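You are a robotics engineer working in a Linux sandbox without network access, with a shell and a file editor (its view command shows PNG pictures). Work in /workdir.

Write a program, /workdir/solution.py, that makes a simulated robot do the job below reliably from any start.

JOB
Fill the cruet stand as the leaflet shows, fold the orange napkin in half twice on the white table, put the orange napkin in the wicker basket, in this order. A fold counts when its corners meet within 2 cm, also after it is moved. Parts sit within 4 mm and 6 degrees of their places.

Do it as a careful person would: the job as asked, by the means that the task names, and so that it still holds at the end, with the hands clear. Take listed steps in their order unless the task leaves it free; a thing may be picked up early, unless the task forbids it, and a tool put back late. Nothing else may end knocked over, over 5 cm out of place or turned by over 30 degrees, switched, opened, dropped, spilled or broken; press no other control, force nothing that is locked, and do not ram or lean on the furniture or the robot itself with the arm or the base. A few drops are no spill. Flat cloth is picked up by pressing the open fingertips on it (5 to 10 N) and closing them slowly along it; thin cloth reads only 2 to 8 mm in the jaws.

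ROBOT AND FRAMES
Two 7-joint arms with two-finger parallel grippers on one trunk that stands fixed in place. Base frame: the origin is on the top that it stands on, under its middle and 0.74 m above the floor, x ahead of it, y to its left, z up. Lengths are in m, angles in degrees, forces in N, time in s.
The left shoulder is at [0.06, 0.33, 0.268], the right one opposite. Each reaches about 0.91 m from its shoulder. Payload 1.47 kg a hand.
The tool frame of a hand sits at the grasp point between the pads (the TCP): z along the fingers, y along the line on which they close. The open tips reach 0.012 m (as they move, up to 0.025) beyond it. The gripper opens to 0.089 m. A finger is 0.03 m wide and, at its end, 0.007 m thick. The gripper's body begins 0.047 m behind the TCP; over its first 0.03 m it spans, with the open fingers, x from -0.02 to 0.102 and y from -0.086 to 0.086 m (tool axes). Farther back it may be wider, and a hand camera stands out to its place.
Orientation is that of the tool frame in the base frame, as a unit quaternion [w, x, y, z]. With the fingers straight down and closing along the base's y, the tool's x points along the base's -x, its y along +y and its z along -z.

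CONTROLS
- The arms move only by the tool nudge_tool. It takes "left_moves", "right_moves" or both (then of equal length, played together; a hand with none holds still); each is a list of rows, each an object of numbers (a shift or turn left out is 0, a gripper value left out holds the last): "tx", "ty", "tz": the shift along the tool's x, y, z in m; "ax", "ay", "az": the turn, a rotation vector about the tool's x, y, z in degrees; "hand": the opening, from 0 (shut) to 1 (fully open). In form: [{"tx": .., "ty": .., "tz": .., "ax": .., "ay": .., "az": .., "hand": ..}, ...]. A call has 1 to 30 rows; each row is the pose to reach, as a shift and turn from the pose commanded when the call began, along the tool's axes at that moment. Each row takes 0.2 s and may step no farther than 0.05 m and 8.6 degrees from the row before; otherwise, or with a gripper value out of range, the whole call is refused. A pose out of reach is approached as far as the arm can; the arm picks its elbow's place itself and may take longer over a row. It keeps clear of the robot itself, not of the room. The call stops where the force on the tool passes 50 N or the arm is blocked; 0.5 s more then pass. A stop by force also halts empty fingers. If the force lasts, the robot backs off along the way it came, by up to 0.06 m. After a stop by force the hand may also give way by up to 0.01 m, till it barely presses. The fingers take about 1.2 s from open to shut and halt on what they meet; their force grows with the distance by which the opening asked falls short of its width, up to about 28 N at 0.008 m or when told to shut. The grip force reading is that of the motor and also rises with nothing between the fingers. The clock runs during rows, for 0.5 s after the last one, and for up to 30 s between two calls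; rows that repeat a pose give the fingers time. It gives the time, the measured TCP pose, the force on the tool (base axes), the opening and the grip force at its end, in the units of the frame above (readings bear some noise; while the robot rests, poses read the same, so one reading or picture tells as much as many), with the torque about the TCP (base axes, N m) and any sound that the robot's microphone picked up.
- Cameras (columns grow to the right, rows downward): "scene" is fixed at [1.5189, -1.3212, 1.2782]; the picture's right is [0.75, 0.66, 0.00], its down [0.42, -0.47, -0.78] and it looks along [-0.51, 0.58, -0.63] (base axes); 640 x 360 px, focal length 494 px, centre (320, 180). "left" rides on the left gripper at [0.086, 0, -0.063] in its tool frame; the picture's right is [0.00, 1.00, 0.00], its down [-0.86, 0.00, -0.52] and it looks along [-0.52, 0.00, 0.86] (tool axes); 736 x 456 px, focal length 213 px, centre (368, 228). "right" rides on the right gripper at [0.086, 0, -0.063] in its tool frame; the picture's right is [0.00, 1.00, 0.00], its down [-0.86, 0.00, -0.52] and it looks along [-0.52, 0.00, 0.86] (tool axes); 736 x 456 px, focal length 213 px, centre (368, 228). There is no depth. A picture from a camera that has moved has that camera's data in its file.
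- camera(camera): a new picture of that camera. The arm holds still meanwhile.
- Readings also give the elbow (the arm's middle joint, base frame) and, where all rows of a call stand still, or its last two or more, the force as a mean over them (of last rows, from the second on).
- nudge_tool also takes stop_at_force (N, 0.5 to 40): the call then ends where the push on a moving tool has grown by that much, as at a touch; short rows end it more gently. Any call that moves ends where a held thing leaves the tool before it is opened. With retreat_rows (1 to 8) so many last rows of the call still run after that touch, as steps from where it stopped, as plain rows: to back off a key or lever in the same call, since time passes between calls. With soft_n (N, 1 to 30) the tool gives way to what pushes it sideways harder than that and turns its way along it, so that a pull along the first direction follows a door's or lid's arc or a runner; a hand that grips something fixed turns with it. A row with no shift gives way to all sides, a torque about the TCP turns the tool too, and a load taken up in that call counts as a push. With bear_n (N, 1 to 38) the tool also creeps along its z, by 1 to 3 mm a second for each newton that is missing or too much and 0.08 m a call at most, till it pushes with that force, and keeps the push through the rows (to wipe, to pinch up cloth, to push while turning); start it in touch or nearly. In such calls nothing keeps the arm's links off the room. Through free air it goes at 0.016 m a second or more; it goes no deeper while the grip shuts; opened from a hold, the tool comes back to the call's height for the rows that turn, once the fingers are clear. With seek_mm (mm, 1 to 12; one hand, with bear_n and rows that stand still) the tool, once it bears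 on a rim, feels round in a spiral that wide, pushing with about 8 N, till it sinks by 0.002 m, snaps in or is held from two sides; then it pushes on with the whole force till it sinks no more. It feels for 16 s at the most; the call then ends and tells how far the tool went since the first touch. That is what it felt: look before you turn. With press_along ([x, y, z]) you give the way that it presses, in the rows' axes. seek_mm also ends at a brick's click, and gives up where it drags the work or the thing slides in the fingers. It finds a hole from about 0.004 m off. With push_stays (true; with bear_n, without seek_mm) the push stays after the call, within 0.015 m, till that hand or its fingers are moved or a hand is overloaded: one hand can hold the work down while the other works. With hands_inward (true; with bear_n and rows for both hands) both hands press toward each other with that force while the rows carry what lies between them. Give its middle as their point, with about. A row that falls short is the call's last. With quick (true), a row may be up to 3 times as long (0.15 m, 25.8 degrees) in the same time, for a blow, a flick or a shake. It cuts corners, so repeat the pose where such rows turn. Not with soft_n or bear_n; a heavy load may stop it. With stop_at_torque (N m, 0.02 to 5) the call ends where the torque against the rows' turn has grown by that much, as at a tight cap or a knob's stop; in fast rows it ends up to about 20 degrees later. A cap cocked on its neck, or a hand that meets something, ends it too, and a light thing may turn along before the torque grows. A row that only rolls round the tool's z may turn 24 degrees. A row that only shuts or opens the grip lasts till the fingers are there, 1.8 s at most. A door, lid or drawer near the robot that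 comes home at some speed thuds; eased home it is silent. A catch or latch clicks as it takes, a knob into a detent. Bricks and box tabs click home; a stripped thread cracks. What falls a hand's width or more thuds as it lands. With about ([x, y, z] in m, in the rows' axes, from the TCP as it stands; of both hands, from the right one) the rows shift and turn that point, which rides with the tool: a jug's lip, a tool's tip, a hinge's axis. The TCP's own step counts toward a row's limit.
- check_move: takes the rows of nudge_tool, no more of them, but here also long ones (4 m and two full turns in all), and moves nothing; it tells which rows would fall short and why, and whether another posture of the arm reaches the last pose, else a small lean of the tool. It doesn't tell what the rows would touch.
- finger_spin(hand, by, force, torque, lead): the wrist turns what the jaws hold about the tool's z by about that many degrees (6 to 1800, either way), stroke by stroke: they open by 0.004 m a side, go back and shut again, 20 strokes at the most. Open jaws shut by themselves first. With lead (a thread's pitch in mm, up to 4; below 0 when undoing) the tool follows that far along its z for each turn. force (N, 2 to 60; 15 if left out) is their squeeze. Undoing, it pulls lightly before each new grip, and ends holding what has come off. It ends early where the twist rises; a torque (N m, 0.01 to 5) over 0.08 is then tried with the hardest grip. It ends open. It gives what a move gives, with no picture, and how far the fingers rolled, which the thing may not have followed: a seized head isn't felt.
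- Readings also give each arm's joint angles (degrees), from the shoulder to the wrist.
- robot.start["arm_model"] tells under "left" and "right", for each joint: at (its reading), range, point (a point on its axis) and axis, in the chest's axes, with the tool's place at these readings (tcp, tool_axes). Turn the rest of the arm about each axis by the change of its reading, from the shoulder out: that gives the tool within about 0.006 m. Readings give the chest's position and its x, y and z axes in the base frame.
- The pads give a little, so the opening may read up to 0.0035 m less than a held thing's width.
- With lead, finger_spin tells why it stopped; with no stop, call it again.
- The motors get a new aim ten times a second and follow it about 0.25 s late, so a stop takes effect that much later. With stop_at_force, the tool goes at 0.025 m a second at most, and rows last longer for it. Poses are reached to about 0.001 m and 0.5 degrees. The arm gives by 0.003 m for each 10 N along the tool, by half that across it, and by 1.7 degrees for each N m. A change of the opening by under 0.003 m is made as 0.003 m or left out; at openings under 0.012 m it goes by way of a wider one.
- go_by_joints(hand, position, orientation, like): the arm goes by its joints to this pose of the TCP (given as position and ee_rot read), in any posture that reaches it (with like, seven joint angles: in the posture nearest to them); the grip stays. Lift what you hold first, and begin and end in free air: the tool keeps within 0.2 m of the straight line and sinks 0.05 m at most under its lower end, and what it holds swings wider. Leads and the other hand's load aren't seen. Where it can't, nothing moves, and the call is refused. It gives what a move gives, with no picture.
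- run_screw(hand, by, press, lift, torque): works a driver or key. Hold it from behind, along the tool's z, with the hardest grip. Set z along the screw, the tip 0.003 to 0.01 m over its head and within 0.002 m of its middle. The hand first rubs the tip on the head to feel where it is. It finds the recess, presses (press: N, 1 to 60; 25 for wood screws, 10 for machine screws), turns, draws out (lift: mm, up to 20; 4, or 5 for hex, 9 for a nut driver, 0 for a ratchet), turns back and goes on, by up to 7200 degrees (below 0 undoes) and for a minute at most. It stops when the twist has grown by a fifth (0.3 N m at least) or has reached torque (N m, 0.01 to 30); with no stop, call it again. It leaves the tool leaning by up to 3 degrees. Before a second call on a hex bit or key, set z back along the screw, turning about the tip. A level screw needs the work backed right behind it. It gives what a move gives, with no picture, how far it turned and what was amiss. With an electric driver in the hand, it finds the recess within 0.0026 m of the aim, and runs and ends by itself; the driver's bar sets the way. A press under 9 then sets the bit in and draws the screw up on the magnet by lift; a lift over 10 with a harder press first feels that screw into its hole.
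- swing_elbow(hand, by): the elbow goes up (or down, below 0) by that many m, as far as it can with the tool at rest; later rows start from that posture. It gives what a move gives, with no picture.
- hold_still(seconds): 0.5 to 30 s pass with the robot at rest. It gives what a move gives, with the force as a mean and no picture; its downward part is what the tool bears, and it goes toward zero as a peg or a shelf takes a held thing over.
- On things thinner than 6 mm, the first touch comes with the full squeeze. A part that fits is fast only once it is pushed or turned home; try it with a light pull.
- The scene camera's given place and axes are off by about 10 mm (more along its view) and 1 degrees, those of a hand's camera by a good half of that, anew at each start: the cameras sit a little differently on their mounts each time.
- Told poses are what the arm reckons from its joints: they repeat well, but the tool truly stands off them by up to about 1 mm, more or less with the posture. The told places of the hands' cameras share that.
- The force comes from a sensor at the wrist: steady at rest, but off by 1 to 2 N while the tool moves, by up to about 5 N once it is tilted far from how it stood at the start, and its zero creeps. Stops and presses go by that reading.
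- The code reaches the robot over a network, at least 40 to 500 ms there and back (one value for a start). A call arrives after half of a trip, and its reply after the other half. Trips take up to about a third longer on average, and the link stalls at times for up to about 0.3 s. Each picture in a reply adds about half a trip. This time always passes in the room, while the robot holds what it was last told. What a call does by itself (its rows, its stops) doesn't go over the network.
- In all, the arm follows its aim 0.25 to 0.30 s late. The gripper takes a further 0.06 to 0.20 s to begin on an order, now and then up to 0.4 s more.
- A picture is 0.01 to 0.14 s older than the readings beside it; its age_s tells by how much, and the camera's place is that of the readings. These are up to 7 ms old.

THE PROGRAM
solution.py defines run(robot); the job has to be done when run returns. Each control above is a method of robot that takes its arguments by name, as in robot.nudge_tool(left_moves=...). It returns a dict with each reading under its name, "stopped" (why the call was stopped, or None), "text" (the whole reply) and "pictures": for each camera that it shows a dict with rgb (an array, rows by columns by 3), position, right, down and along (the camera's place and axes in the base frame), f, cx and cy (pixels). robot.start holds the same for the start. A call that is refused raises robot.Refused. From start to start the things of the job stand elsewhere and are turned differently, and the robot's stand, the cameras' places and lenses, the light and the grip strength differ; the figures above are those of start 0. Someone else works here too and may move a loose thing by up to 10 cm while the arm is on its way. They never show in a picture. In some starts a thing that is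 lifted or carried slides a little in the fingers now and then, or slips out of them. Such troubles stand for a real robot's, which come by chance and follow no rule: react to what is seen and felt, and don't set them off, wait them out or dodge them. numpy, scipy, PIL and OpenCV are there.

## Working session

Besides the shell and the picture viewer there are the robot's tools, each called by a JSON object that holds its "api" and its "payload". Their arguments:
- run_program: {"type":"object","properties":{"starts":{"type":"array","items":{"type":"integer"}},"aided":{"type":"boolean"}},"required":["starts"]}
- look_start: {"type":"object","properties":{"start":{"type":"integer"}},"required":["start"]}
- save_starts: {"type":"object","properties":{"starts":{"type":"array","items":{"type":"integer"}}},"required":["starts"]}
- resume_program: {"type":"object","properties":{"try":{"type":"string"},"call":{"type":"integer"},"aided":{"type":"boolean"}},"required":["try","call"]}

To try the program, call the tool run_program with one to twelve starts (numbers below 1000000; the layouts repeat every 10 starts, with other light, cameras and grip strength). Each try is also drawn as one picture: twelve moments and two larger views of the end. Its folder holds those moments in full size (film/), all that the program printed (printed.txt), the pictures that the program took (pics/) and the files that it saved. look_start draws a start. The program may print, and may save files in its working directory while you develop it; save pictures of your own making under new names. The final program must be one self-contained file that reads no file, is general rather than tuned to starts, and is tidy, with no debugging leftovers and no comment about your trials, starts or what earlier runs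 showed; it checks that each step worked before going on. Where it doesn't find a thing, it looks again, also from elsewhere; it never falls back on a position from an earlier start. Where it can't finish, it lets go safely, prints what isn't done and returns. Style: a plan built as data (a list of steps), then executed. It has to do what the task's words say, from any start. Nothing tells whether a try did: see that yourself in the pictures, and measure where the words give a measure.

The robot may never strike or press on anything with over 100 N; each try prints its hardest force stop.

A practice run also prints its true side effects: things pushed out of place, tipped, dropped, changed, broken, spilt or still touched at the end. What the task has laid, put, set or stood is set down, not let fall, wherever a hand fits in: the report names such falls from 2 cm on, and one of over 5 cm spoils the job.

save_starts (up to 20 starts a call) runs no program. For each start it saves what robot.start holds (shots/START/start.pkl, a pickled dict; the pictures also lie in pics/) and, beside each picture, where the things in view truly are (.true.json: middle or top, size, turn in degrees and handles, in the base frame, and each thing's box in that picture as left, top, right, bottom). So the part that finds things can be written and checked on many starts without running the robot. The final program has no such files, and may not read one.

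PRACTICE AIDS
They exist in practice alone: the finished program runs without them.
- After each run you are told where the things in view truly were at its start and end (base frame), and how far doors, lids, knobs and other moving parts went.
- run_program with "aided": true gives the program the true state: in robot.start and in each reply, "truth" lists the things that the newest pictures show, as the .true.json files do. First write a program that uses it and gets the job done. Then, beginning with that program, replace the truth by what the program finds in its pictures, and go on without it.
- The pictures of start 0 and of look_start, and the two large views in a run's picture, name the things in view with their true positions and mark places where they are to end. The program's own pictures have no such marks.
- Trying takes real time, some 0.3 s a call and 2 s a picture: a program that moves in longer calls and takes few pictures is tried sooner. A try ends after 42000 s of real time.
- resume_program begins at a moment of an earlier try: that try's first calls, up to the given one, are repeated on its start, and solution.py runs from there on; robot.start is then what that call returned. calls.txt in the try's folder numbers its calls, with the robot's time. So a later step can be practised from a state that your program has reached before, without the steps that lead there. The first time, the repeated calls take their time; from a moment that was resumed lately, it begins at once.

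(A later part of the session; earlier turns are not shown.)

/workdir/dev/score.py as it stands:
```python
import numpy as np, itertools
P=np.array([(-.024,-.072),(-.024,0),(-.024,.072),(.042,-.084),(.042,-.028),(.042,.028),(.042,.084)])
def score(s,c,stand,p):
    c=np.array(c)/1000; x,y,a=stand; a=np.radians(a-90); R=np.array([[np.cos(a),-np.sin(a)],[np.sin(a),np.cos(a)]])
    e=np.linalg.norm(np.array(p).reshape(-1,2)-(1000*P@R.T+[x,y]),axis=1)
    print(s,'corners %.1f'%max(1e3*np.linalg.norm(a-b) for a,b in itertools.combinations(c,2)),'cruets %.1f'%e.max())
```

{"api": "run_program", "payload": {"starts": [140,141,142,143,144,145,146,147,148,149]}}

```text
start 140: the program ran to its end; ended at 476 s after 274 calls; force stops 0; side effects: none; picture: runs/106_start140/film.png
truly, at the start (base frame, m): cruet stand middle [0.485, -0.145, 0.082], turned 90.0 degrees; table oil bottle middle [0.676, -0.338, 0.068], turned 80.0 degrees; green sauce bottle middle [0.765, -0.353, 0.068], turned 80.0 degrees; table vinegar bottle middle [0.587, -0.323, 0.068], turned 80.0 degrees; table salt shaker middle [0.629, -0.406, 0.037], turned 80.0 degrees; table pepper shaker middle [0.767, -0.429, 0.037], turned 80.0 degrees; table paprika shaker middle [0.56, -0.395, 0.037], turned 80.0 degrees; toothpick holder middle [0.698, -0.418, 0.037], turned 80.0 degrees; orange napkin middle [0.663, 0.375, 0.0], its own corners [[0.838, 0.196, 0.001], [0.839, 0.539, 0.001], [0.497, 0.547, 0.001], [0.496, 0.203, 0.001]], 100% lying open; white table top [0.39, -0.025, 0.0], turned 90.0 degrees; wicker basket inside top [0.7, 0.006, 0.004], turned 94.0 degrees; cruet leaflet middle [0.229, -0.368, 0.133], turned 86.0 degrees
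truly, at the end (base frame, m): cruet stand middle [0.485, -0.145, 0.082], turned 90.0 degrees; table oil bottle middle [0.46, -0.217, 0.078], turned 81.0 degrees; green sauce bottle middle [0.461, -0.144, 0.078], turned 82.0 degrees; table vinegar bottle middle [0.462, -0.074, 0.078], turned 79.0 degrees; table salt shaker middle [0.526, -0.229, 0.047], turned 88.0 degrees; table pepper shaker middle [0.528, -0.173, 0.047], turned 88.0 degrees; table paprika shaker middle [0.526, -0.118, 0.047], turned 88.0 degrees; toothpick holder middle [0.528, -0.062, 0.047], turned 88.0 degrees; orange napkin middle [0.695, -0.006, 0.008], its own corners [[0.777, 0.076, 0.006], [0.77, 0.079, 0.005], [0.774, 0.08, 0.006], [0.766, 0.079, 0.007]], 27% lying open; white table top [0.39, -0.025, 0.0], turned 90.0 degrees; wicker basket inside top [0.7, 0.006, 0.004], turned 94.0 degrees; wicker basket middle [0.7, 0.006, 0.019], turned 94.0 degrees; cruet leaflet middle [0.229, -0.368, 0.133], turned 86.0 degrees; brown cruet tray middle [0.67, -0.371, 0.006], turned 80.0 degrees
truly, parts that move: burger press plunger slides from 0 (shut) to 85 (open) mm: -0 at the start, -0 to -0 on the way, -0 at the end; salad spinner basket turns from 0 (shut) to 360 (open) degrees: -0 at the start, -0 to -0 on the way, -0 at the end; salad spinner lid turns from 0 (shut) to 105 (open) degrees: -0 at the start, -0 to -0 on the way, -0 at the end
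The stand is filled, and the napkin lies folded in the basket.

start 141: the program ran to its end; ended at 535 s after 300 calls; force stops 0; side effects: none; picture: runs/106_start141/film.png
truly, at the start (base frame, m): cruet stand middle [0.485, -0.045, 0.082], turned 90.0 degrees; table oil bottle middle [0.684, -0.261, 0.068], turned 88.0 degrees; green sauce bottle middle [0.774, -0.265, 0.068], turned 88.0 degrees; table vinegar bottle middle [0.594, -0.257, 0.068], turned 88.0 degrees; table salt shaker middle [0.646, -0.334, 0.037], turned 88.0 degrees; table pepper shaker middle [0.785, -0.34, 0.037], turned 88.0 degrees; table paprika shaker middle [0.576, -0.331, 0.037], turned 88.0 degrees; toothpick holder middle [0.716, -0.337, 0.037], turned 88.0 degrees; orange napkin middle [0.612, 0.437, 0.0], its own corners [[0.8, 0.272, 0.001], [0.774, 0.615, 0.001], [0.433, 0.595, 0.001], [0.459, 0.252, 0.001]], 100% lying open; white table top [0.39, 0.075, 0.0], turned 90.0 degrees; wicker basket inside top [0.693, 0.087, 0.004], turned 91.0 degrees; cruet leaflet middle [0.27, -0.297, 0.133], turned 90.0 degrees
truly, at the end (base frame, m): cruet stand middle [0.485, -0.045, 0.082], turned 90.0 degrees; table oil bottle middle [0.462, -0.117, 0.078], turned 81.0 degrees; green sauce bottle middle [0.461, -0.045, 0.078], turned 81.0 degrees; table vinegar bottle middle [0.462, 0.027, 0.078], turned 80.0 degrees; table salt shaker middle [0.527, -0.13, 0.047], turned 87.0 degrees; table pepper shaker middle [0.527, -0.073, 0.047], turned 81.0 degrees; table paprika shaker middle [0.528, -0.018, 0.047], turned 83.0 degrees; toothpick holder middle [0.528, 0.039, 0.047], turned 88.0 degrees; orange napkin middle [0.683, 0.078, 0.009], its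 own corners [[0.761, 0.162, 0.007], [0.759, 0.159, 0.005], [0.761, 0.158, 0.005], [0.751, 0.171, 0.008]], 26% lying open; white table top [0.39, 0.075, 0.0], turned 90.0 degrees; wicker basket inside top [0.693, 0.087, 0.004], turned 91.0 degrees; wicker basket middle [0.693, 0.087, 0.019], turned 91.0 degrees; cruet leaflet middle [0.27, -0.297, 0.133], turned 90.0 degrees; brown cruet tray middle [0.682, -0.294, 0.006], turned 88.0 degrees
truly, parts that move: burger press plunger slides from 0 (shut) to 85 (open) mm: -0 at the start, -0 to -0 on the way, -0 at the end; take-away box inner wall turns from 90 (shut) to 0 (open) degrees: 0 at the start, 0 to 0 on the way, 0 at the end; salad spinner basket turns from 0 (shut) to 360 (open) degrees: -0 at the start, -0 to -0 on the way, -0 at the end; salad spinner lid turns from 0 (shut) to 105 (open) degrees: -0 at the start, -0 to -0 on the way, -0 at the end
The stand is filled, and the napkin lies folded in the basket.

start 142: the program ran to its end; ended at 580 s after 301 calls; force stops 0; side effects: none; picture: runs/106_start142/film.png
truly, at the start (base frame, m): cruet stand middle [0.485, -0.249, 0.082], turned 91.0 degrees; table oil bottle middle [0.639, -0.441, 0.068], turned 93.0 degrees; green sauce bottle middle [0.729, -0.436, 0.068], turned 93.0 degrees; table vinegar bottle middle [0.549, -0.446, 0.068], turned 93.0 degrees; table salt shaker middle [0.608, -0.518, 0.037], turned 93.0 degrees; table pepper shaker middle [0.748, -0.51, 0.037], turned 93.0 degrees; table paprika shaker middle [0.538, -0.521, 0.037], turned 93.0 degrees; toothpick holder middle [0.678, -0.514, 0.037], turned 93.0 degrees; orange napkin middle [0.619, 0.246, 0.0], its own corners [[0.805, 0.078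, 0.001], [0.784, 0.421, 0.001], [0.442, 0.407, 0.001], [0.463, 0.064, 0.001]], 100% lying open; white table top [0.39, -0.125, 0.0], turned 90.0 degrees; wicker basket inside top [0.699, -0.117, 0.004], turned 88.0 degrees; cruet leaflet middle [0.239, -0.46, 0.133], turned 93.0 degrees
truly, at the end (base frame, m): cruet stand middle [0.486, -0.249, 0.082], turned 90.0 degrees; table oil bottle middle [0.462, -0.32, 0.078], turned 103.0 degrees; green sauce bottle middle [0.462, -0.249, 0.078], turned 100.0 degrees; table vinegar bottle middle [0.461, -0.178, 0.078], turned 102.0 degrees; table salt shaker middle [0.528, -0.332, 0.047], turned 112.0 degrees; table pepper shaker middle [0.528, -0.276, 0.047], turned 108.0 degrees; table paprika shaker middle [0.528, -0.221, 0.047], turned 117.0 degrees; toothpick holder middle [0.528, -0.165, 0.047], turned 110.0 degrees; orange napkin middle [0.678, -0.139, 0.008], its own corners [[0.762, -0.063, 0.007], [0.755, -0.055, 0.005], [0.76, -0.057, 0.006], [0.758, -0.06, 0.007]], 27% lying open; white table top [0.39, -0.125, 0.0], turned 90.0 degrees; wicker basket inside top [0.699, -0.117, 0.004], turned 88.0 degrees; wicker basket middle [0.699, -0.117, 0.019], turned 88.0 degrees; brown cruet tray middle [0.641, -0.474, 0.006], turned 93.0 degrees; cruet leaflet middle [0.239, -0.461, 0.133], turned 92.0 degrees
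truly, parts that move: burger press plunger slides from 0 (shut) to 85 (open) mm: -0 at the start, -0 to -0 on the way, -0 at the end; salad spinner basket turns from 0 (shut) to 360 (open) degrees: -0 at the start, -0 to -0 on the way, -0 at the end; salad spinner lid turns from 0 (shut) to 105 (open) degrees: -0 at the start, -0 to -0 on the way, -0 at the end
The stand is filled, and the napkin lies folded in the basket.

start 143: the program ran to its end; ended at 532 s after 286 calls; force stops 0; side effects: none; picture: runs/106_start143/film.png
truly, at the start (base frame, m): cruet stand middle [0.466, 0.052, 0.082], turned 91.0 degrees; table oil bottle middle [0.665, -0.169, 0.068], turned 87.0 degrees; green sauce bottle middle [0.755, -0.174, 0.068], turned 87.0 degrees; table vinegar bottle middle [0.575, -0.163, 0.068], turned 87.0 degrees; table salt shaker middle [0.626, -0.241, 0.037], turned 87.0 degrees; table pepper shaker middle [0.765, -0.25, 0.037], turned 87.0 degrees; table paprika shaker middle [0.556, -0.237, 0.037], turned 87.0 degrees; toothpick holder middle [0.696, -0.245, 0.037], turned 87.0 degrees; orange napkin middle [0.645, 0.561, 0.0], its own corners [[0.838, 0.401, 0.001], [0.802, 0.743, 0.001], [0.462, 0.714, 0.001], [0.497, 0.372, 0.001]], 100% lying open; white table top [0.39, 0.175, 0.0], turned 90.0 degrees; wicker basket inside top [0.71, 0.125, 0.004], turned 93.0 degrees
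truly, at the end (base frame, m): cruet stand middle [0.467, 0.053, 0.082], turned 91.0 degrees; table oil bottle middle [0.443, -0.019, 0.078], turned 73.0 degrees; green sauce bottle middle [0.443, 0.053, 0.078], turned 75.0 degrees; table vinegar bottle middle [0.442, 0.124, 0.078], turned 70.0 degrees; table salt shaker middle [0.511, -0.031, 0.047], turned 79.0 degrees; table pepper shaker middle [0.51, 0.025, 0.047], turned 81.0 degrees; table paprika shaker middle [0.507, 0.081, 0.047], turned 77.0 degrees; toothpick holder middle [0.508, 0.137, 0.047], turned 79.0 degrees; orange napkin middle [0.706, 0.124, 0.008], its own corners [[0.778, 0.205, 0.007], [0.777, 0.214, 0.005], [0.782, 0.217, 0.006], [0.774, 0.213, 0.007]], 27% lying open; white table top [0.39, 0.175, 0.0], turned 90.0 degrees; wicker basket inside top [0.711, 0.125, 0.004], turned 93.0 degrees; wicker basket middle [0.711, 0.125, 0.019], turned 93.0 degrees; cruet leaflet middle [0.258, -0.163, 0.133], turned 97.0 degrees; brown cruet tray middle [0.663, -0.202, 0.006], turned 87.0 degrees
truly, parts that move: burger press plunger slides from 0 (shut) to 85 (open) mm: -0 at the start, -0 to -0 on the way, -0 at the end; salad spinner lid turns from 0 (shut) to 105 (open) degrees: -0 at the start, -0 to -0 on the way, -0 at the end
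The stand is filled, and the napkin lies folded in the basket.

start 144: the program ran to its end; ended at 500 s after 278 calls; force stops 0; side effects: none; picture: runs/106_start144/film.png
truly, at the start (base frame, m): cruet stand middle [0.485, 0.005, 0.082], turned 90.0 degrees; table oil bottle middle [0.636, -0.18, 0.068], turned 98.0 degrees; green sauce bottle middle [0.725, -0.168, 0.068], turned 98.0 degrees; table vinegar bottle middle [0.547, -0.192, 0.068], turned 98.0 degrees; table salt shaker middle [0.611, -0.259, 0.037], turned 98.0 degrees; table pepper shaker middle [0.75, -0.241, 0.037], turned 98.0 degrees; table paprika shaker middle [0.542, -0.269, 0.037], turned 98.0 degrees; toothpick holder middle [0.68, -0.25, 0.037], turned 98.0 degrees; orange napkin middle [0.647, 0.527, 0.0], its own corners [[0.813, 0.339, 0.001], [0.831, 0.683, 0.001], [0.49, 0.707, 0.001], [0.472, 0.363, 0.001]], 100% lying open; white table top [0.39, 0.125, 0.0], turned 90.0 degrees; wicker basket inside top [0.699, 0.159, 0.004], turned 95.0 degrees; wicker basket middle [0.699, 0.159, 0.019], turned 95.0 degrees
truly, at the end (base frame, m): cruet stand middle [0.486, 0.005, 0.082], turned 90.0 degrees; table oil bottle middle [0.462, -0.067, 0.078], turned 83.0 degrees; green sauce bottle middle [0.462, 0.004, 0.078], turned 84.0 degrees; table vinegar bottle middle [0.462, 0.078, 0.078], turned 82.0 degrees; table salt shaker middle [0.529, -0.079, 0.047], turned 90.0 degrees; table pepper shaker middle [0.528, -0.023, 0.047], turned 91.0 degrees; table paprika shaker middle [0.527, 0.034, 0.047], turned 91.0 degrees; toothpick holder middle [0.528, 0.09, 0.047], turned 90.0 degrees; orange napkin middle [0.694, 0.144, 0.008], its own corners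 [[0.773, 0.224, 0.007], [0.766, 0.225, 0.005], [0.773, 0.229, 0.006], [0.769, 0.232, 0.006]], 26% lying open; white table top [0.39, 0.125, 0.0], turned 90.0 degrees; wicker basket inside top [0.699, 0.159, 0.004], turned 95.0 degrees; wicker basket middle [0.699, 0.159, 0.019], turned 95.0 degrees; cruet leaflet middle [0.252, -0.215, 0.133], turned 87.0 degrees; brown cruet tray middle [0.64, -0.213, 0.006], turned 98.0 degrees
truly, parts that move: burger press plunger slides from 0 (shut) to 85 (open) mm: -0 at the start, -0 to -0 on the way, -0 at the end; salad spinner basket turns from 0 (shut) to 360 (open) degrees: -0 at the start, -0 to -0 on the way, -0 at the end; salad spinner lid turns from 0 (shut) to 105 (open) degrees: -0 at the start, -0 to -0 on the way, -0 at the end
The stand is filled, and the napkin lies folded in the basket.

start 145: the program ran to its end; ended at 498 s after 283 calls; force stops 0; side effects: none; picture: runs/106_start145/film.png
truly, at the start (base frame, m): cruet stand middle [0.485, -0.095, 0.082], turned 90.0 degrees; table oil bottle middle [0.651, -0.292, 0.068], turned 80.0 degrees; green sauce bottle middle [0.739, -0.307, 0.068], turned 80.0 degrees; table vinegar bottle middle [0.562, -0.276, 0.068], turned 80.0 degrees; table salt shaker middle [0.603, -0.36, 0.037], turned 80.0 degrees; table pepper shaker middle [0.741, -0.384, 0.037], turned 80.0 degrees; table paprika shaker middle [0.534, -0.348, 0.037], turned 80.0 degrees; toothpick holder middle [0.672, -0.372, 0.037], turned 80.0 degrees; orange napkin middle [0.665, 0.389, 0.0], its own corners [[0.834, 0.204, 0.001], [0.846, 0.547, 0.001], [0.505, 0.567, 0.001], [0.492, 0.223, 0.001]], 100% lying open; white table top [0.39, 0.025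, 0.0], turned 90.0 degrees; wicker basket inside top [0.706, -0.007, 0.004], turned 98.0 degrees; wicker basket middle [0.706, -0.007, 0.019], turned 98.0 degrees
truly, at the end (base frame, m): cruet stand middle [0.485, -0.095, 0.082], turned 90.0 degrees; table oil bottle middle [0.461, -0.166, 0.078], turned 77.0 degrees; green sauce bottle middle [0.462, -0.095, 0.078], turned 79.0 degrees; table vinegar bottle middle [0.462, -0.022, 0.078], turned 74.0 degrees; table salt shaker middle [0.528, -0.178, 0.047], turned 83.0 degrees; table pepper shaker middle [0.527, -0.122, 0.047], turned 84.0 degrees; table paprika shaker middle [0.528, -0.066, 0.047], turned 82.0 degrees; toothpick holder middle [0.527, -0.01, 0.047], turned 84.0 degrees; orange napkin middle [0.705, -0.028, 0.008], its own corners [[0.774, 0.062, 0.007], [0.773, 0.06, 0.005], [0.776, 0.067, 0.006], [0.768, 0.066, 0.007]], 27% lying open; white table top [0.39, 0.025, 0.0], turned 90.0 degrees; wicker basket inside top [0.706, -0.007, 0.004], turned 98.0 degrees; wicker basket middle [0.706, -0.007, 0.019], turned 98.0 degrees; cruet leaflet middle [0.249, -0.325, 0.133], turned 100.0 degrees; brown cruet tray middle [0.645, -0.324, 0.006], turned 80.0 degrees
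truly, parts that move: burger press plunger slides from 0 (shut) to 85 (open) mm: -0 at the start, -0 to -0 on the way, -0 at the end; salad spinner basket turns from 0 (shut) to 360 (open) degrees: -0 at the start, -0 to -0 on the way, -0 at the end
The stand is filled, and the napkin lies folded in the basket.

start 146: the program ran to its end; ended at 465 s after 284 calls; force stops 0; side effects: none; picture: runs/106_start146/film.png
truly, at the start (base frame, m): cruet stand middle [0.485, -0.145, 0.082], turned 90.0 degrees; table oil bottle middle [0.662, -0.338, 0.068], turned 80.0 degrees; green sauce bottle middle [0.751, -0.353, 0.068], turned 80.0 degrees; table vinegar bottle middle [0.573, -0.323, 0.068], turned 80.0 degrees; table salt shaker middle [0.615, -0.406, 0.037], turned 80.0 degrees; table pepper shaker middle [0.753, -0.429, 0.037], turned 80.0 degrees; table paprika shaker middle [0.546, -0.394, 0.037], turned 80.0 degrees; toothpick holder middle [0.684, -0.418, 0.037], turned 80.0 degrees; orange napkin middle [0.582, 0.348, 0.0], its own corners [[0.793, 0.213, 0.001], [0.716, 0.548, 0.001], [0.381, 0.478, 0.001], [0.458, 0.143, 0.001]], 100% lying open; white table top [0.39, -0.025, 0.0], turned 90.0 degrees; wicker basket inside top [0.693, -0.042, 0.004], turned 92.0 degrees; cruet leaflet middle [0.254, -0.394, 0.133], turned 90.0 degrees
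truly, at the end (base frame, m): cruet stand middle [0.486, -0.145, 0.082], turned 90.0 degrees; table oil bottle middle [0.462, -0.216, 0.078], turned 81.0 degrees; green sauce bottle middle [0.462, -0.144, 0.078], turned 82.0 degrees; table vinegar bottle middle [0.462, -0.072, 0.078], turned 81.0 degrees; table salt shaker middle [0.528, -0.229, 0.047], turned 88.0 degrees; table pepper shaker middle [0.528, -0.173, 0.047], turned 88.0 degrees; table paprika shaker middle [0.527, -0.116, 0.047], turned 88.0 degrees; toothpick holder middle [0.528, -0.06, 0.047], turned 88.0 degrees; orange napkin middle [0.684, -0.063, 0.009], its own corners [[0.77, 0.009, 0.007], [0.76, 0.015, 0.005], [0.773, 0.014, 0.005], [0.765, 0.016, 0.006]], 26% lying open; white table top [0.39, -0.025, 0.0], turned 90.0 degrees; wicker basket inside top [0.693, -0.042, 0.004], turned 92.0 degrees; wicker basket middle [0.693, -0.042, 0.019], turned 92.0 degrees; cruet leaflet middle [0.254, -0.394, 0.133], turned 90.0 degrees; brown cruet tray middle [0.656, -0.37, 0.006], turned 80.0 degrees
truly, parts that move: burger press plunger slides from 0 (shut) to 85 (open) mm: -0 at the start, -0 to -0 on the way, -0 at the end; take-away box inner wall turns from 90 (shut) to 0 (open) degrees: 0 at the start, 0 to 0 on the way, 0 at the end; salad spinner basket turns from 0 (shut) to 360 (open) degrees: -0 at the start, -0 to -0 on the way, -0 at the end; salad spinner lid turns from 0 (shut) to 105 (open) degrees: -0 at the start, -0 to -0 on the way, -0 at the end; salad spinner crank turns from 0 (shut) to 360 (open) degrees: -0 at the start, -0 to -0 on the way, -0 at the end
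The stand is filled, and the napkin lies folded in the basket.

start 147: the program ran to its end; ended at 501 s after 290 calls; force stops 0; side effects: none; picture: runs/106_start147/film.png
truly, at the start (base frame, m): cruet stand middle [0.485, -0.145, 0.082], turned 90.0 degrees; table oil bottle middle [0.654, -0.334, 0.068], turned 94.0 degrees; green sauce bottle middle [0.744, -0.328, 0.068], turned 94.0 degrees; table vinegar bottle middle [0.565, -0.341, 0.068], turned 94.0 degrees; table salt shaker middle [0.625, -0.412, 0.037], turned 94.0 degrees; table pepper shaker middle [0.764, -0.402, 0.037], turned 94.0 degrees; table paprika shaker middle [0.555, -0.416, 0.037], turned 94.0 degrees; toothpick holder middle [0.694, -0.407, 0.037], turned 94.0 degrees; orange napkin middle [0.653, 0.349, 0.0], its own corners [[0.836, 0.179, 0.001], [0.821, 0.522, 0.001], [0.479, 0.513, 0.001], [0.494, 0.17, 0.001]], 100% lying open; white table top [0.39, -0.025, 0.0], turned 90.0 degrees; wicker basket inside top [0.694, -0.009, 0.004], turned 88.0 degrees; cruet leaflet middle [0.227, -0.361, 0.133], turned 92.0 degrees
truly, at the end (base frame, m): cruet stand middle [0.485, -0.145, 0.082], turned 90.0 degrees; table oil bottle middle [0.461, -0.217, 0.078], turned 95.0 degrees; green sauce bottle middle [0.462, -0.145, 0.078], turned 94.0 degrees; table vinegar bottle middle [0.462, -0.073, 0.078], turned 96.0 degrees; table salt shaker middle [0.527, -0.229, 0.047], turned 102.0 degrees; table pepper shaker middle [0.528, -0.173, 0.047], turned 99.0 degrees; table paprika shaker middle [0.528, -0.117, 0.047], turned 103.0 degrees; toothpick holder middle [0.528, -0.062, 0.047], turned 100.0 degrees; orange napkin middle [0.692, -0.011,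 0.008], its own corners [[0.772, 0.062, 0.007], [0.774, 0.07, 0.005], [0.78, 0.072, 0.006], [0.767, 0.069, 0.007]], 27% lying open; white table top [0.39, -0.025, 0.0], turned 90.0 degrees; wicker basket inside top [0.694, -0.012, 0.004], turned 88.0 degrees; wicker basket middle [0.694, -0.012, 0.019], turned 88.0 degrees; brown cruet tray middle [0.657, -0.367, 0.006], turned 94.0 degrees; cruet leaflet middle [0.227, -0.361, 0.133], turned 92.0 degrees
truly, parts that move: burger press plunger slides from 0 (shut) to 85 (open) mm: -0 at the start, -0 to -0 on the way, -0 at the end; salad spinner basket turns from 0 (shut) to 360 (open) degrees: -0 at the start, -0 to -0 on the way, -0 at the end; salad spinner lid turns from 0 (shut) to 105 (open) degrees: -0 at the start, -0 to -0 on the way, -0 at the end; salad spinner crank turns from 0 (shut) to 360 (open) degrees: -0 at the start, -0 to -0 on the way, -0 at the end
The stand is filled, and the napkin lies folded in the basket.

start 148: the program ran to its end; ended at 485 s after 300 calls; force stops 0; side effects: none; picture: runs/106_start148/film.png
truly, at the start (base frame, m): cruet stand middle [0.472, -0.242, 0.082], turned 89.0 degrees; table oil bottle middle [0.675, -0.435, 0.068], turned 96.0 degrees; green sauce bottle middle [0.765, -0.425, 0.068], turned 96.0 degrees; table vinegar bottle middle [0.586, -0.445, 0.068], turned 96.0 degrees; table salt shaker middle [0.649, -0.514, 0.037], turned 96.0 degrees; table pepper shaker middle [0.788, -0.498, 0.037], turned 96.0 degrees; table paprika shaker middle [0.579, -0.522, 0.037], turned 96.0 degrees; toothpick holder middle [0.719, -0.506, 0.037], turned 96.0 degrees; orange napkin middle [0.638, 0.286, 0.0], its own corners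 [[0.808, 0.102, 0.001], [0.819, 0.445, 0.001], [0.477, 0.463, 0.001], [0.466, 0.119, 0.001]], 100% lying open; white table top [0.39, -0.125, 0.0], turned 90.0 degrees; wicker basket inside top [0.697, -0.111, 0.004], turned 100.0 degrees; cruet leaflet middle [0.269, -0.472, 0.133], turned 95.0 degrees
truly, at the end (base frame, m): cruet stand middle [0.472, -0.242, 0.082], turned 89.0 degrees; table oil bottle middle [0.445, -0.313, 0.078], turned 104.0 degrees; green sauce bottle middle [0.447, -0.241, 0.078], turned 102.0 degrees; table vinegar bottle middle [0.449, -0.169, 0.078], turned 107.0 degrees; table salt shaker middle [0.511, -0.327, 0.047], turned 112.0 degrees; table pepper shaker middle [0.513, -0.271, 0.047], turned 104.0 degrees; table paprika shaker middle [0.514, -0.215, 0.047], turned 115.0 degrees; toothpick holder middle [0.516, -0.159, 0.047], turned 110.0 degrees; orange napkin middle [0.693, -0.13, 0.008], its own corners [[0.77, -0.045, 0.007], [0.766, -0.045, 0.005], [0.77, -0.05, 0.005], [0.762, -0.037, 0.005]], 26% lying open; wicker basket inside top [0.697, -0.111, 0.004], turned 100.0 degrees; wicker basket middle [0.697, -0.111, 0.019], turned 100.0 degrees; cruet leaflet middle [0.269, -0.472, 0.133], turned 95.0 degrees; brown cruet tray middle [0.679, -0.468, 0.006], turned 96.0 degrees
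truly, parts that move: burger press plunger slides from 0 (shut) to 85 (open) mm: -0 at the start, -0 to -0 on the way, -0 at the end; salad spinner basket turns from 0 (shut) to 360 (open) degrees: -0 at the start, -0 to -0 on the way, -0 at the end; salad spinner lid turns from 0 (shut) to 105 (open) degrees: -0 at the start, -0 to -0 on the way, -0 at the end; salad spinner crank turns from 0 (shut) to 360 (open) degrees: -0 at the start, -0 to -0 on the way, -0 at the end
The stand is filled, and the napkin lies folded in the basket.

start 149: the program ran to its end; ended at 594 s after 330 calls; force stops 0; side effects: none; picture: runs/106_start149/film.png
truly, at the start (base frame, m): cruet stand middle [0.464, -0.236, 0.082], turned 92.0 degrees; table oil bottle middle [0.669, -0.44, 0.068], turned 94.0 degrees; green sauce bottle middle [0.759, -0.433, 0.068], turned 94.0 degrees; table vinegar bottle middle [0.579, -0.446, 0.068], turned 94.0 degrees; table salt shaker middle [0.639, -0.517, 0.037], turned 94.0 degrees; table pepper shaker middle [0.779, -0.507, 0.037], turned 94.0 degrees; table paprika shaker middle [0.57, -0.522, 0.037], turned 94.0 degrees; toothpick holder middle [0.709, -0.512, 0.037], turned 94.0 degrees; orange napkin middle [0.611, 0.243, 0.0], its own corners [[0.772, 0.051, 0.001], [0.798, 0.394, 0.001], [0.458, 0.427, 0.001], [0.432, 0.084, 0.001]], 100% lying open; white table top [0.39, -0.125, 0.0], turned 90.0 degrees; wicker basket inside top [0.706, -0.089, 0.004], turned 88.0 degrees; cruet leaflet middle [0.261, -0.465, 0.133], turned 93.0 degrees
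truly, at the end (base frame, m): cruet stand middle [0.464, -0.236, 0.082], turned 92.0 degrees; table oil bottle middle [0.442, -0.308, 0.078], turned 105.0 degrees; green sauce bottle middle [0.439, -0.236, 0.078], turned 104.0 degrees; table vinegar bottle middle [0.439, -0.164, 0.078], turned 109.0 degrees; table salt shaker middle [0.508, -0.318, 0.047], turned 116.0 degrees; table pepper shaker middle [0.506, -0.263, 0.047], turned 106.0 degrees; table paprika shaker middle [0.505, -0.207, 0.047], turned 117.0 degrees; toothpick holder middle [0.504, -0.151, 0.047], turned -84.0 degrees; orange napkin middle [0.688, -0.099, 0.008], its own corners [[0.759, -0.015, 0.007], [0.761, -0.008, 0.005], [0.765, -0.01, 0.007], [0.755, -0.012, 0.007]], 26% lying open; white table top [0.39, -0.125, 0.0], turned 90.0 degrees; wicker basket inside top [0.706, -0.089, 0.004], turned 88.0 degrees; wicker basket middle [0.706, -0.089, 0.019], turned 88.0 degrees; cruet leaflet middle [0.261, -0.465, 0.133], turned 93.0 degrees; brown cruet tray middle [0.671, -0.473, 0.006], turned 94.0 degrees
truly, parts that move: burger press plunger slides from 0 (shut) to 85 (open) mm: -0 at the start, -0 to -0 on the way, -0 at the end; salad spinner lid turns from 0 (shut) to 105 (open) degrees: -0 at the start, -0 to -0 on the way, -0 at the end; salad spinner basket turns from 0 (shut) to 360 (open) degrees: -0 at the start, -0 to -0 on the way, -0 at the end
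The stand is filled, and the napkin lies folded in the basket.
```

```bash
cd /workdir; cmp solution.py dev/sol_106.py && cmp solution.py runs/106_start140/solution.py && echo "solution.py = the version tried"; cd dev; python - <<'E'
from score import score
score(140,[[777,76,6],[770,79,5],[774,80,6],[766,79,7]],(485,-145,90),[460,-217,461,-144,462,-74,526,-229,528,-173,526,-118,528,-62])
score(141,[[761,162,7],[759,159,5],[761,158,5],[751,171,8]],(485,-45,90),[462,-117,461,-45,462,27,527,-130,527,-73,528,-18,528,39])
score(142,[[762,-63,7],[755,-55,5],[760,-57,6],[758,-60,7]],(486,-249,90),[462,-320,462,-249,461,-178,528,-332,528,-276,528,-221,528,-165])
score(143,[[778,205,7],[777,214,5],[782,217,6],[774,213,7]],(467,53,91),[443,-19,443,53,442,124,511,-31,510,25,507,81,508,137])
score(144,[[773,224,7],[766,225,5],[773,229,6],[769,232,6]],(486,5,90),[462,-67,462,4,462,78,529,-79,528,-23,527,34,528,90])
score(145,[[774,62,7],[773,60,5],[776,67,6],[768,66,7]],(485,-95,90),[461,-166,462,-95,462,-22,528,-178,527,-122,528,-66,527,-10])
score(146,[[770,9,7],[760,15,5],[773,14,5],[765,16,6]],(486,-145,90),[462,-216,462,-144,462,-72,528,-229,528,-173,527,-116,528,-60])
score(147,[[772,62,7],[774,70,5],[780,72,6],[767,69,7]],(485,-145,90),[461,-217,462,-145,462,-73,527,-229,528,-173,528,-117,528,-62])
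score(148,[[770,-45,7],[766,-45,5],[770,-50,5],[762,-37,5]],(472,-242,89),[445,-313,447,-241,449,-169,511,-327,513,-271,514,-215,516,-159])
score(149,[[759,-15,7],[761,-8,5],[765,-10,7],[755,-12,7]],(464,-236,92),[442,-308,439,-236,439,-164,508,-318,506,-263,505,-207,504,-151])
E
cd ..; grep -n -i "start [0-9]\|trial\|debug\|layout\|TODO" solution.py; for s in 142 149; do echo $s; awk '{print $4}' runs/106_start$s/calls.txt | sort | uniq -c | tr '\n' ' '; done
```

```text
solution.py = the version tried
140 corners 11.4 cruets 1.4
141 corners 16.7 cruets 1.4
142 corners 10.8 cruets 1.4
143 corners 12.7 cruets 1.7
144 corners 9.0 cruets 1.4
145 corners 8.1 cruets 1.4
146 corners 13.0 cruets 1.4
147 corners 13.4 cruets 1.4
148 corners 15.3 cruets 1.8
149 corners 10.2 cruets 1.7
142
     67 camera       1 go_by_joints     231 nudge_tool       2 swing_elbow 149
     75 camera       1 go_by_joints     252 nudge_tool       2 swing_elbow 
```

View /workdir/runs/106_start149/film.png

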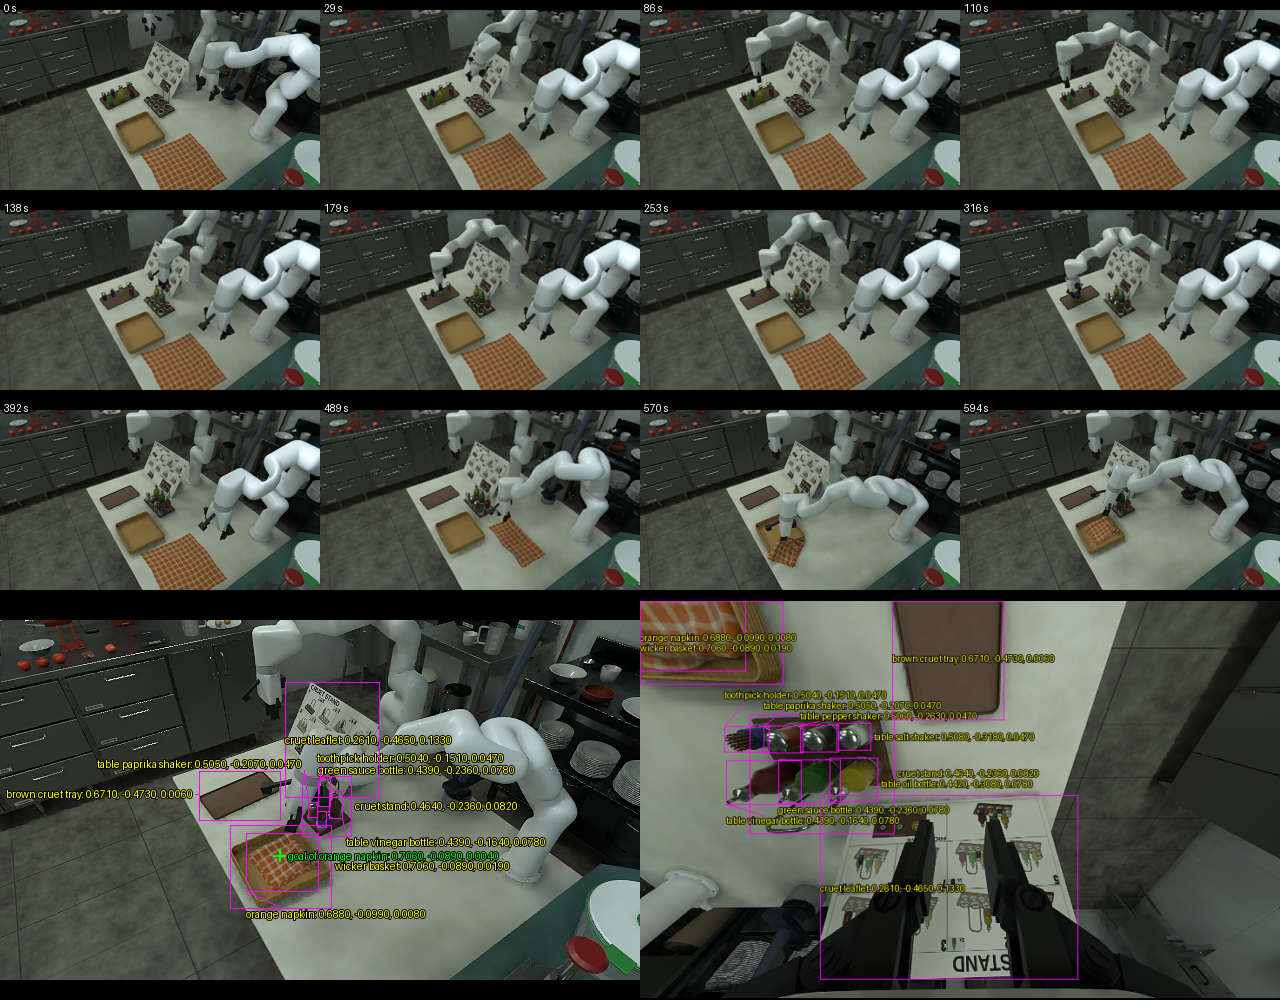

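```bash
cd /workdir; ls runs/106_start149/pics | grep -c png; ls runs/106_start149/pics | grep png | tr '\n' ' ' | cut -c1-1400; echo; grep -n "camera" runs/106_start149/calls.txt | awk '{printf "%s@%s ", $1, $2}' | sed 's/[0-9]*://g'; echo; for s in 140 141 142 143 144 145 146 147 148 149; do echo -n "$s right-cam pics: $(ls runs/106_start$s/pics | grep -c 'right.png')  left: $(ls runs/106_start$s/pics | grep -c 'left.png'); "; done; echo; sed -n '/def put_in_stand/,/def _pick/p' solution.py
```

```text
78
000_left.png 000_right.png 000_scene.png 003_left.png 010_right.png 014_right.png 017_right.png 019_right.png 023_left.png 026_left.png 030_left.png 032_left.png 036_right.png 039_right.png 043_right.png 046_right.png 052_right.png 059_right.png 064_right.png 066_right.png 073_right.png 086_right.png 090_right.png 093_right.png 098_right.png 105_right.png 110_right.png 112_right.png 118_right.png 125_right.png 130_right.png 132_right.png 144_right.png 147_right.png 152_right.png 159_right.png 163_right.png 166_right.png 171_right.png 178_right.png 182_right.png 185_right.png 193_right.png 196_right.png 197_right.png 200_right.png 213_right.png 225_right.png 227_right.png 233_right.png 239_right.png 242_left.png 243_scene.png 245_left.png 246_left.png 248_left.png 250_left.png 261_left.png 266_left.png 267_right.png 289_left.png 299_left.png 302_left.png 319_left.png 322_left.png 324_left.png 334_left.png 336_left.png 340_left.png 349_scene.png 352_scene.png 354_scene.png 356_scene.png 358_scene.png 360_scene.png 367_left.png 369_left.png 371_left.png 

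3@3.4 8@20.0 11@25.4 13@29.6 15@33.7 18@43.7 20@47.8 23@53.4 25@57.5 28@68.9 30@73.2 33@88.0 35@91.4 40@98.4 46@106.8 50@112.2 52@115.7 57@123.5 68@137.8 72@143.9 74@148.1 79@155.5 85@163.6 89@172.8 91@176.3 96@183.3 102@191.6 106@199.9 108@203.3 119@223.0 121@226.5 126@233.8 132@241.8 136@249.7 138@253.2 143@261.0 149@269.3 153@279.1 155@282.6 163@295.8 165@300.1 166@303.5 169@311.3 180@339.5 191@366.7 193@370.3 198@379.5 204@387.7 207@391.9 208@392.2 210@394.9 211@395.3 213@397.8 215@400.4 225@418.0 230@428.7 231@429.0 251@468.7 261@483.5 264@487.6 279@515.7 282@519.3 284@522.0 294@540.2 296@542.8 299@547.3 308@562.1 311@567.0 313@568.6 315@570.4 317@572.3 319@574.2 326@587.3 328@590.7 330@594.1 
140 right-cam pics: 36  left: 25; 141 right-cam pics: 44  left: 25; 142 right-cam pics: 36  left: 26; 143 right-cam pics: 36  left: 25; 144 right-cam pics: 38  left: 25; 145 right-cam pics: 36  left: 26; 146 right-cam pics: 36  left: 27; 147 right-cam pics: 36  left: 25; 148 right-cam pics: 38  left: 28; 149 right-cam pics: 45  left: 25; 
    def put_in_stand(self, cruet):
        arms = self.arms
        self.looked_in_vain, self.slides_tried = [], []
        for attempt in range(10):
            try:
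                self._use("right")
                if attempt:
                    self._find_again(cruet, thorough=attempt % 4 == 0)
                relay = None if self._reaches_ring(cruet) else self._relay_place()
                hold = self._pick(cruet)
                if hold and relay is not None:
                    self._set_down(cruet, hold, relay)
                    self._use("left")
                    hold = self._pick(cruet)
                if hold and cruet.kind is not BOTTLE and np.linalg.norm(side_and_lean(hold.grasp.R)[1]) > MOST_LEAN:
                    self._set_down(cruet, hold, self._nearer_place(cruet))
                    hold = self._pick(cruet)
                if not hold:
                    continue
                if not (self._bring_to_stand(cruet, hold) and self._seat(cruet, hold)):
                    self._set_down(cruet, hold, hold.foot)
                    self.eyes.find_stand_again(self.hand, self.seated)
                elif self._leave(cruet):
                    return
            except Slipped:
                arms.grip([self.hand], max(arms.opening(self.hand), cruet.kind.grasp_width) + 0.012)
                self.feet[cruet] = np.r_[tip_of(arms.pose(self.hand))[:2], TRAY_FLOOR]
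        raise Trouble(f"the {cruet.name} did not get into its ring")

    def _use(self, hand):
        if hand != self.hand:
            self.eyes.park(self.hand)
            self.hand = hand

    def _reaches_ring(self, cruet):
        entry = ring_of(cruet, self.eyes.stand, 0.06)[:2]
        pose = Pose(np.r_[entry, CARRY_HEIGHT + cruet.kind.grasp + PAD], attitude(0))
        return within_reach(self.hand, pose)

    def _relay_place(self):
        """A bare place beside the stand that both hands reach."""
        near = self.eyes.stand[:2] + [0.02, -0.2]
        return np.r_[bare_spot(self.eyes.look_down(self.hand, near, 0.22), near, 0.05), 0.0]

    def _sighting(self, cruet, spot, thorough):
        """What looks most like the cruet near spot: its score, its foot or how it has fallen, and the views."""
        views = self._views(spot)
        self._hide_known(views, but=cruet)
        for view in () if thorough else views:
            for place in self.looked_in_vain:
                view.hide_cruet(cruet.kind, place)
            if cruet.kind is SHAKER:          # the metal rings look much like a shaker's cap
                view.hide_stand(self.eyes.stand)
        foot, stands = find_cruet(views, cruet, spot, 0.18, TRAY_FLOOR)
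        fallen, lies = find_fallen(views, cruet, spot, 0.18)
        return (lies, fallen, views) if lies > max(1.2 * SURE, stands) else (stands, foot, views)

    def _find_again(self, cruet, thorough):
        """Look for the cruet, first where it was last; if it has fallen over, stand it up."""
        stand = self.eyes.stand
        last = stand[:2] + np.clip(self.feet[cruet][:2] - stand[:2], (0.12, -0.38), (0.19, 0.1))
        sightings = []
        for spot in (last, *self._spots()):
            sightings.append(self._sighting(cruet, spot, thorough))
            if sightings[-1][0] > PLAIN:
                break
        score, found, views = max(sightings, key=lambda sighting: sighting[0])
        if score < SURE and thorough:
            raise Trouble(f"the {cruet.name} is nowhere to be seen")
        if score < SURE:
            self._find_again(cruet, thorough=True)
        elif isinstance(found, Fallen):
            self._stand_up(cruet, found, views)
        else:
            self.feet[cruet] = found

    def _stand_up(self, cruet, fallen, views):
        """Lay a fallen cruet on the spare place, take it anew and tip it upright."""
        kind = cruet.kind
        laid = Fallen(np.r_[self.spare, kind.radius], LANE, 90)
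        if np.linalg.norm(fallen.waist - laid.waist) > 0.04 or abs(wrap(fallen.way - LANE)) > 20:
            style = self._roomiest_style(cruet, fallen)
            self._take_fallen(cruet, fallen, style, views)
            self._put_on_spare(cruet, fallen_grasp(kind, laid, style._replace(roll=0))[0])
            fallen, views = laid, []
        self._take_fallen(cruet, fallen, FOR_TIPPING, views)
        R = attitude(LANE, (90 - FOR_TIPPING.pitch) * heading(LANE))
        self._put_on_spare(cruet, Pose(np.r_[self.spare, kind.waist] - PAD * R[:, 2], R))
        self.feet[cruet] = np.r_[self.spare, 0.0]

    def _roomiest_style(self, cruet, fallen):
        """The way to take a fallen cruet that keeps the hand farthest from other things, if it is new."""
        basket = self.eyes.search(self.hand, find_basket, "basket")
        walls = placed(box_outline(BASKET_HALF - 0.003, 0.0, np.zeros(2), 0.01)[0], basket)
        rings = placed(np.array(RINGS), self.eyes.stand)
        rods = np.vstack([self._rods(cruet), [(x, y, 0.005, BASKET_RIM) for x, y, _ in walls],
                          [(x, y, radius + 0.002, RING_TOP) for x, y, radius in rings]])
        outward = bearing(fallen.waist - SHOULDER[self.hand])

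        def merit(style):
            grasp, depth = fallen_grasp(cruet.kind, fallen, style)
            lean = np.linalg.norm(side_and_lean(grasp.R)[1])
            if depth < 0.004 or lean > 32 or abs(wrap(fallen.way + style.turn - outward)) > 165 or not all(
                    within_reach(self.hand, shifted(grasp, UP * up), JUST_OVER_LEAFLET) for up in (0, 0.16)):
                return -np.inf
            room = hand_room(grasp, girth(cruet.kind, style) + JAW_PLAY, rods)
            return (min(room, 0.012) - 1e-4 * (lean + abs(style.roll)) - 0.08 * abs(style.slide)
                    + 0.4 * (style.floor - TRAY_RIM) - 0.005 * self.slides_tried.count(style.slide))

        style = max(styles(cruet.kind), key=merit)
        if merit(style) < -0.02:
            raise Trouble(f"the {cruet.name} has fallen where the hand cannot get at it")
        self.slides_tried.append(style.slide)
        return style

    def _take_fallen(self, cruet, fallen, style, views):
        """Look closely at a fallen cruet, which the views have shown, and grasp it."""
        arms, hand, kind = self.arms, self.hand, cruet.kind
        expected, _ = fallen_grasp(kind, fallen, style)
        arms.rise(hand, TRAVEL_HEIGHT)
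        arms.glide({hand: shifted(expected, UP * 0.16)}, girth(kind, style) + JAW_PLAY)
        arms.move(hand, shifted(expected, UP * 0.09), stop_at_force=8)
        close = self.eyes.look(hand)
        fallen, _ = refine_fallen([*views, close], cruet, fallen, 0.012 if views else 0.028, tilting=bool(views))
        if fallen_score([close], cruet, fallen.waist[None], fallen.way, fallen.tilt, 0.001)[0] < 0.6 * SURE:
            self.looked_in_vain.append(fallen.waist * [1, 1, 0])
            raise Slipped("it lies elsewhere")
        grasp, depth = fallen_grasp(kind, fallen, style)
        arms.move(hand, shifted(grasp, UP * 0.06), grasp, step=0.01, stop_at_force=4)
        if arms.pose(hand).p[2] > grasp.p[2] + depth - 0.001:
            raise Slipped("the fingers did not get round it")
        arms.grip([hand], 0.0)
        if not -0.004 < arms.opening(hand) - girth(kind, style) < 0.0015:
            raise Slipped("the fingers missed it, or hold more than it")

    def _put_on_spare(self, cruet, goal):
        """Take a cruet that is held lying over what stands in the way, set it down at goal and let go."""
        arms, hand, rods = self.arms, self.hand, self._rods(cruet)
        start, width = arms.pose(hand), arms.opening(hand)
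        near = KDTree(np.linspace(start.p[:2], goal.p[:2], 12)).query(rods[:, :2])[0] < 0.11
        travel = np.linalg.norm((goal.p - start.p)[:2]) > 0.05
        lift = UP * (max(rods[near, 3], default=0.035) + 0.015 if travel else 0.035)
        arms.move(hand, shifted(start, lift), step=0.01)
        self._check_hold(cruet.kind)
        arms.move(hand, *arms.arc(hand, shifted(goal, lift if travel else UP * 0.025)), step=0.02)
        arms.move(hand, shifted(goal, -UP * 0.015), step=0.01, stop_at_force=3)
        self._check_hold(cruet.kind)
        arms.grip([hand], width + JAW_PLAY)

    def _grasp(self, kind, foot):
        side = bearing(foot - SHOULDER[self.hand])
        for lean in range(0, 40, 2):
            R = attitude(side, -lean * heading(side))
            pose = Pose(foot + UP * kind.grasp - PAD * R[:, 2], R)
            if all(within_reach(self.hand, shifted(pose, UP * up)) for up in (0, 0.06)):
                return pose
        raise Trouble("a cruet stands out of reach")

    def _pick(self, cruet):
```

```bash
cd /workdir; python - <<'E'
from PIL import Image, ImageDraw
import os
def sheet(items,name,cols=4):
    W,H=400,248; im=Image.new('RGB',(W*cols,H*(-(-len(items)//cols))))
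    for k,f in enumerate(items):
        t=Image.open(f).convert('RGB').resize((W,H)); ImageDraw.Draw(t).text((4,4),f.split('/')[1][-3:]+' '+os.path.basename(f),fill=(255,0,255)); im.paste(t,(k%cols*W,k//cols*H))
    im.save(name)
sheet([f'runs/106_start149/pics/{n}_right.png' for n in (182,185,193,196,197,200,213,225,227,233,239)],'view/s149.png')
L=sorted(f for f in os.listdir('runs/106_start141/pics') if f.endswith('right.png')); print(L)
E
for s in 141 144 148; do grep "camera" runs/106_start$s/calls.txt | awk '{printf "%s ", $1}' | cut -c1-220; done
```

```text
['000_right.png', '010_right.png', '013_right.png', '015_right.png', '018_right.png', '034_right.png', '037_right.png', '041_right.png', '044_right.png', '050_right.png', '057_right.png', '062_right.png', '064_right.png', '071_right.png', '078_right.png', '083_right.png', '085_right.png', '093_right.png', '096_right.png', '099_right.png', '101_right.png', '105_right.png', '107_right.png', '113_right.png', '120_right.png', '125_right.png', '127_right.png', '132_right.png', '139_right.png', '144_right.png', '146_right.png', '158_right.png', '161_right.png', '166_right.png', '173_right.png', '177_right.png', '179_right.png', '185_right.png', '191_right.png', '196_right.png', '198_right.png', '203_right.png', '210_right.png', '239_right.png']
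3 8 10 12 14 17 19 21 23 26 28 31 33 38 44 48 50 55 61 65 67 74 76 78 80 83 85 90 96 100 102 107 113 117 119 130 132 137 143 147 149 154 160 164 166 171 177 180 181 183 184 186 188 198 203 204 222 232 235 251 254 256 266
3 8 10 12 14 17 19 21 23 26 28 30 32 35 37 42 48 52 54 59 65 69 71 76 82 86 88 93 99 103 105 110 121 125 127 132 138 142 144 149 155 158 159 161 162 164 174 179 180 198 200 210 213 228 231 233 243 246 249 256 259 261 263
3 8 11 14 16 19 21 24 26 29 31 34 36 41 47 51 53 58 64 68 70 75 81 85 87 92 98 102 104 115 117 122 128 132 134 139 145 149 151 156 162 165 166 168 169 171 173 183 185 195 197 202 203 221 231 234 249 251 253 263 266 269 2
```

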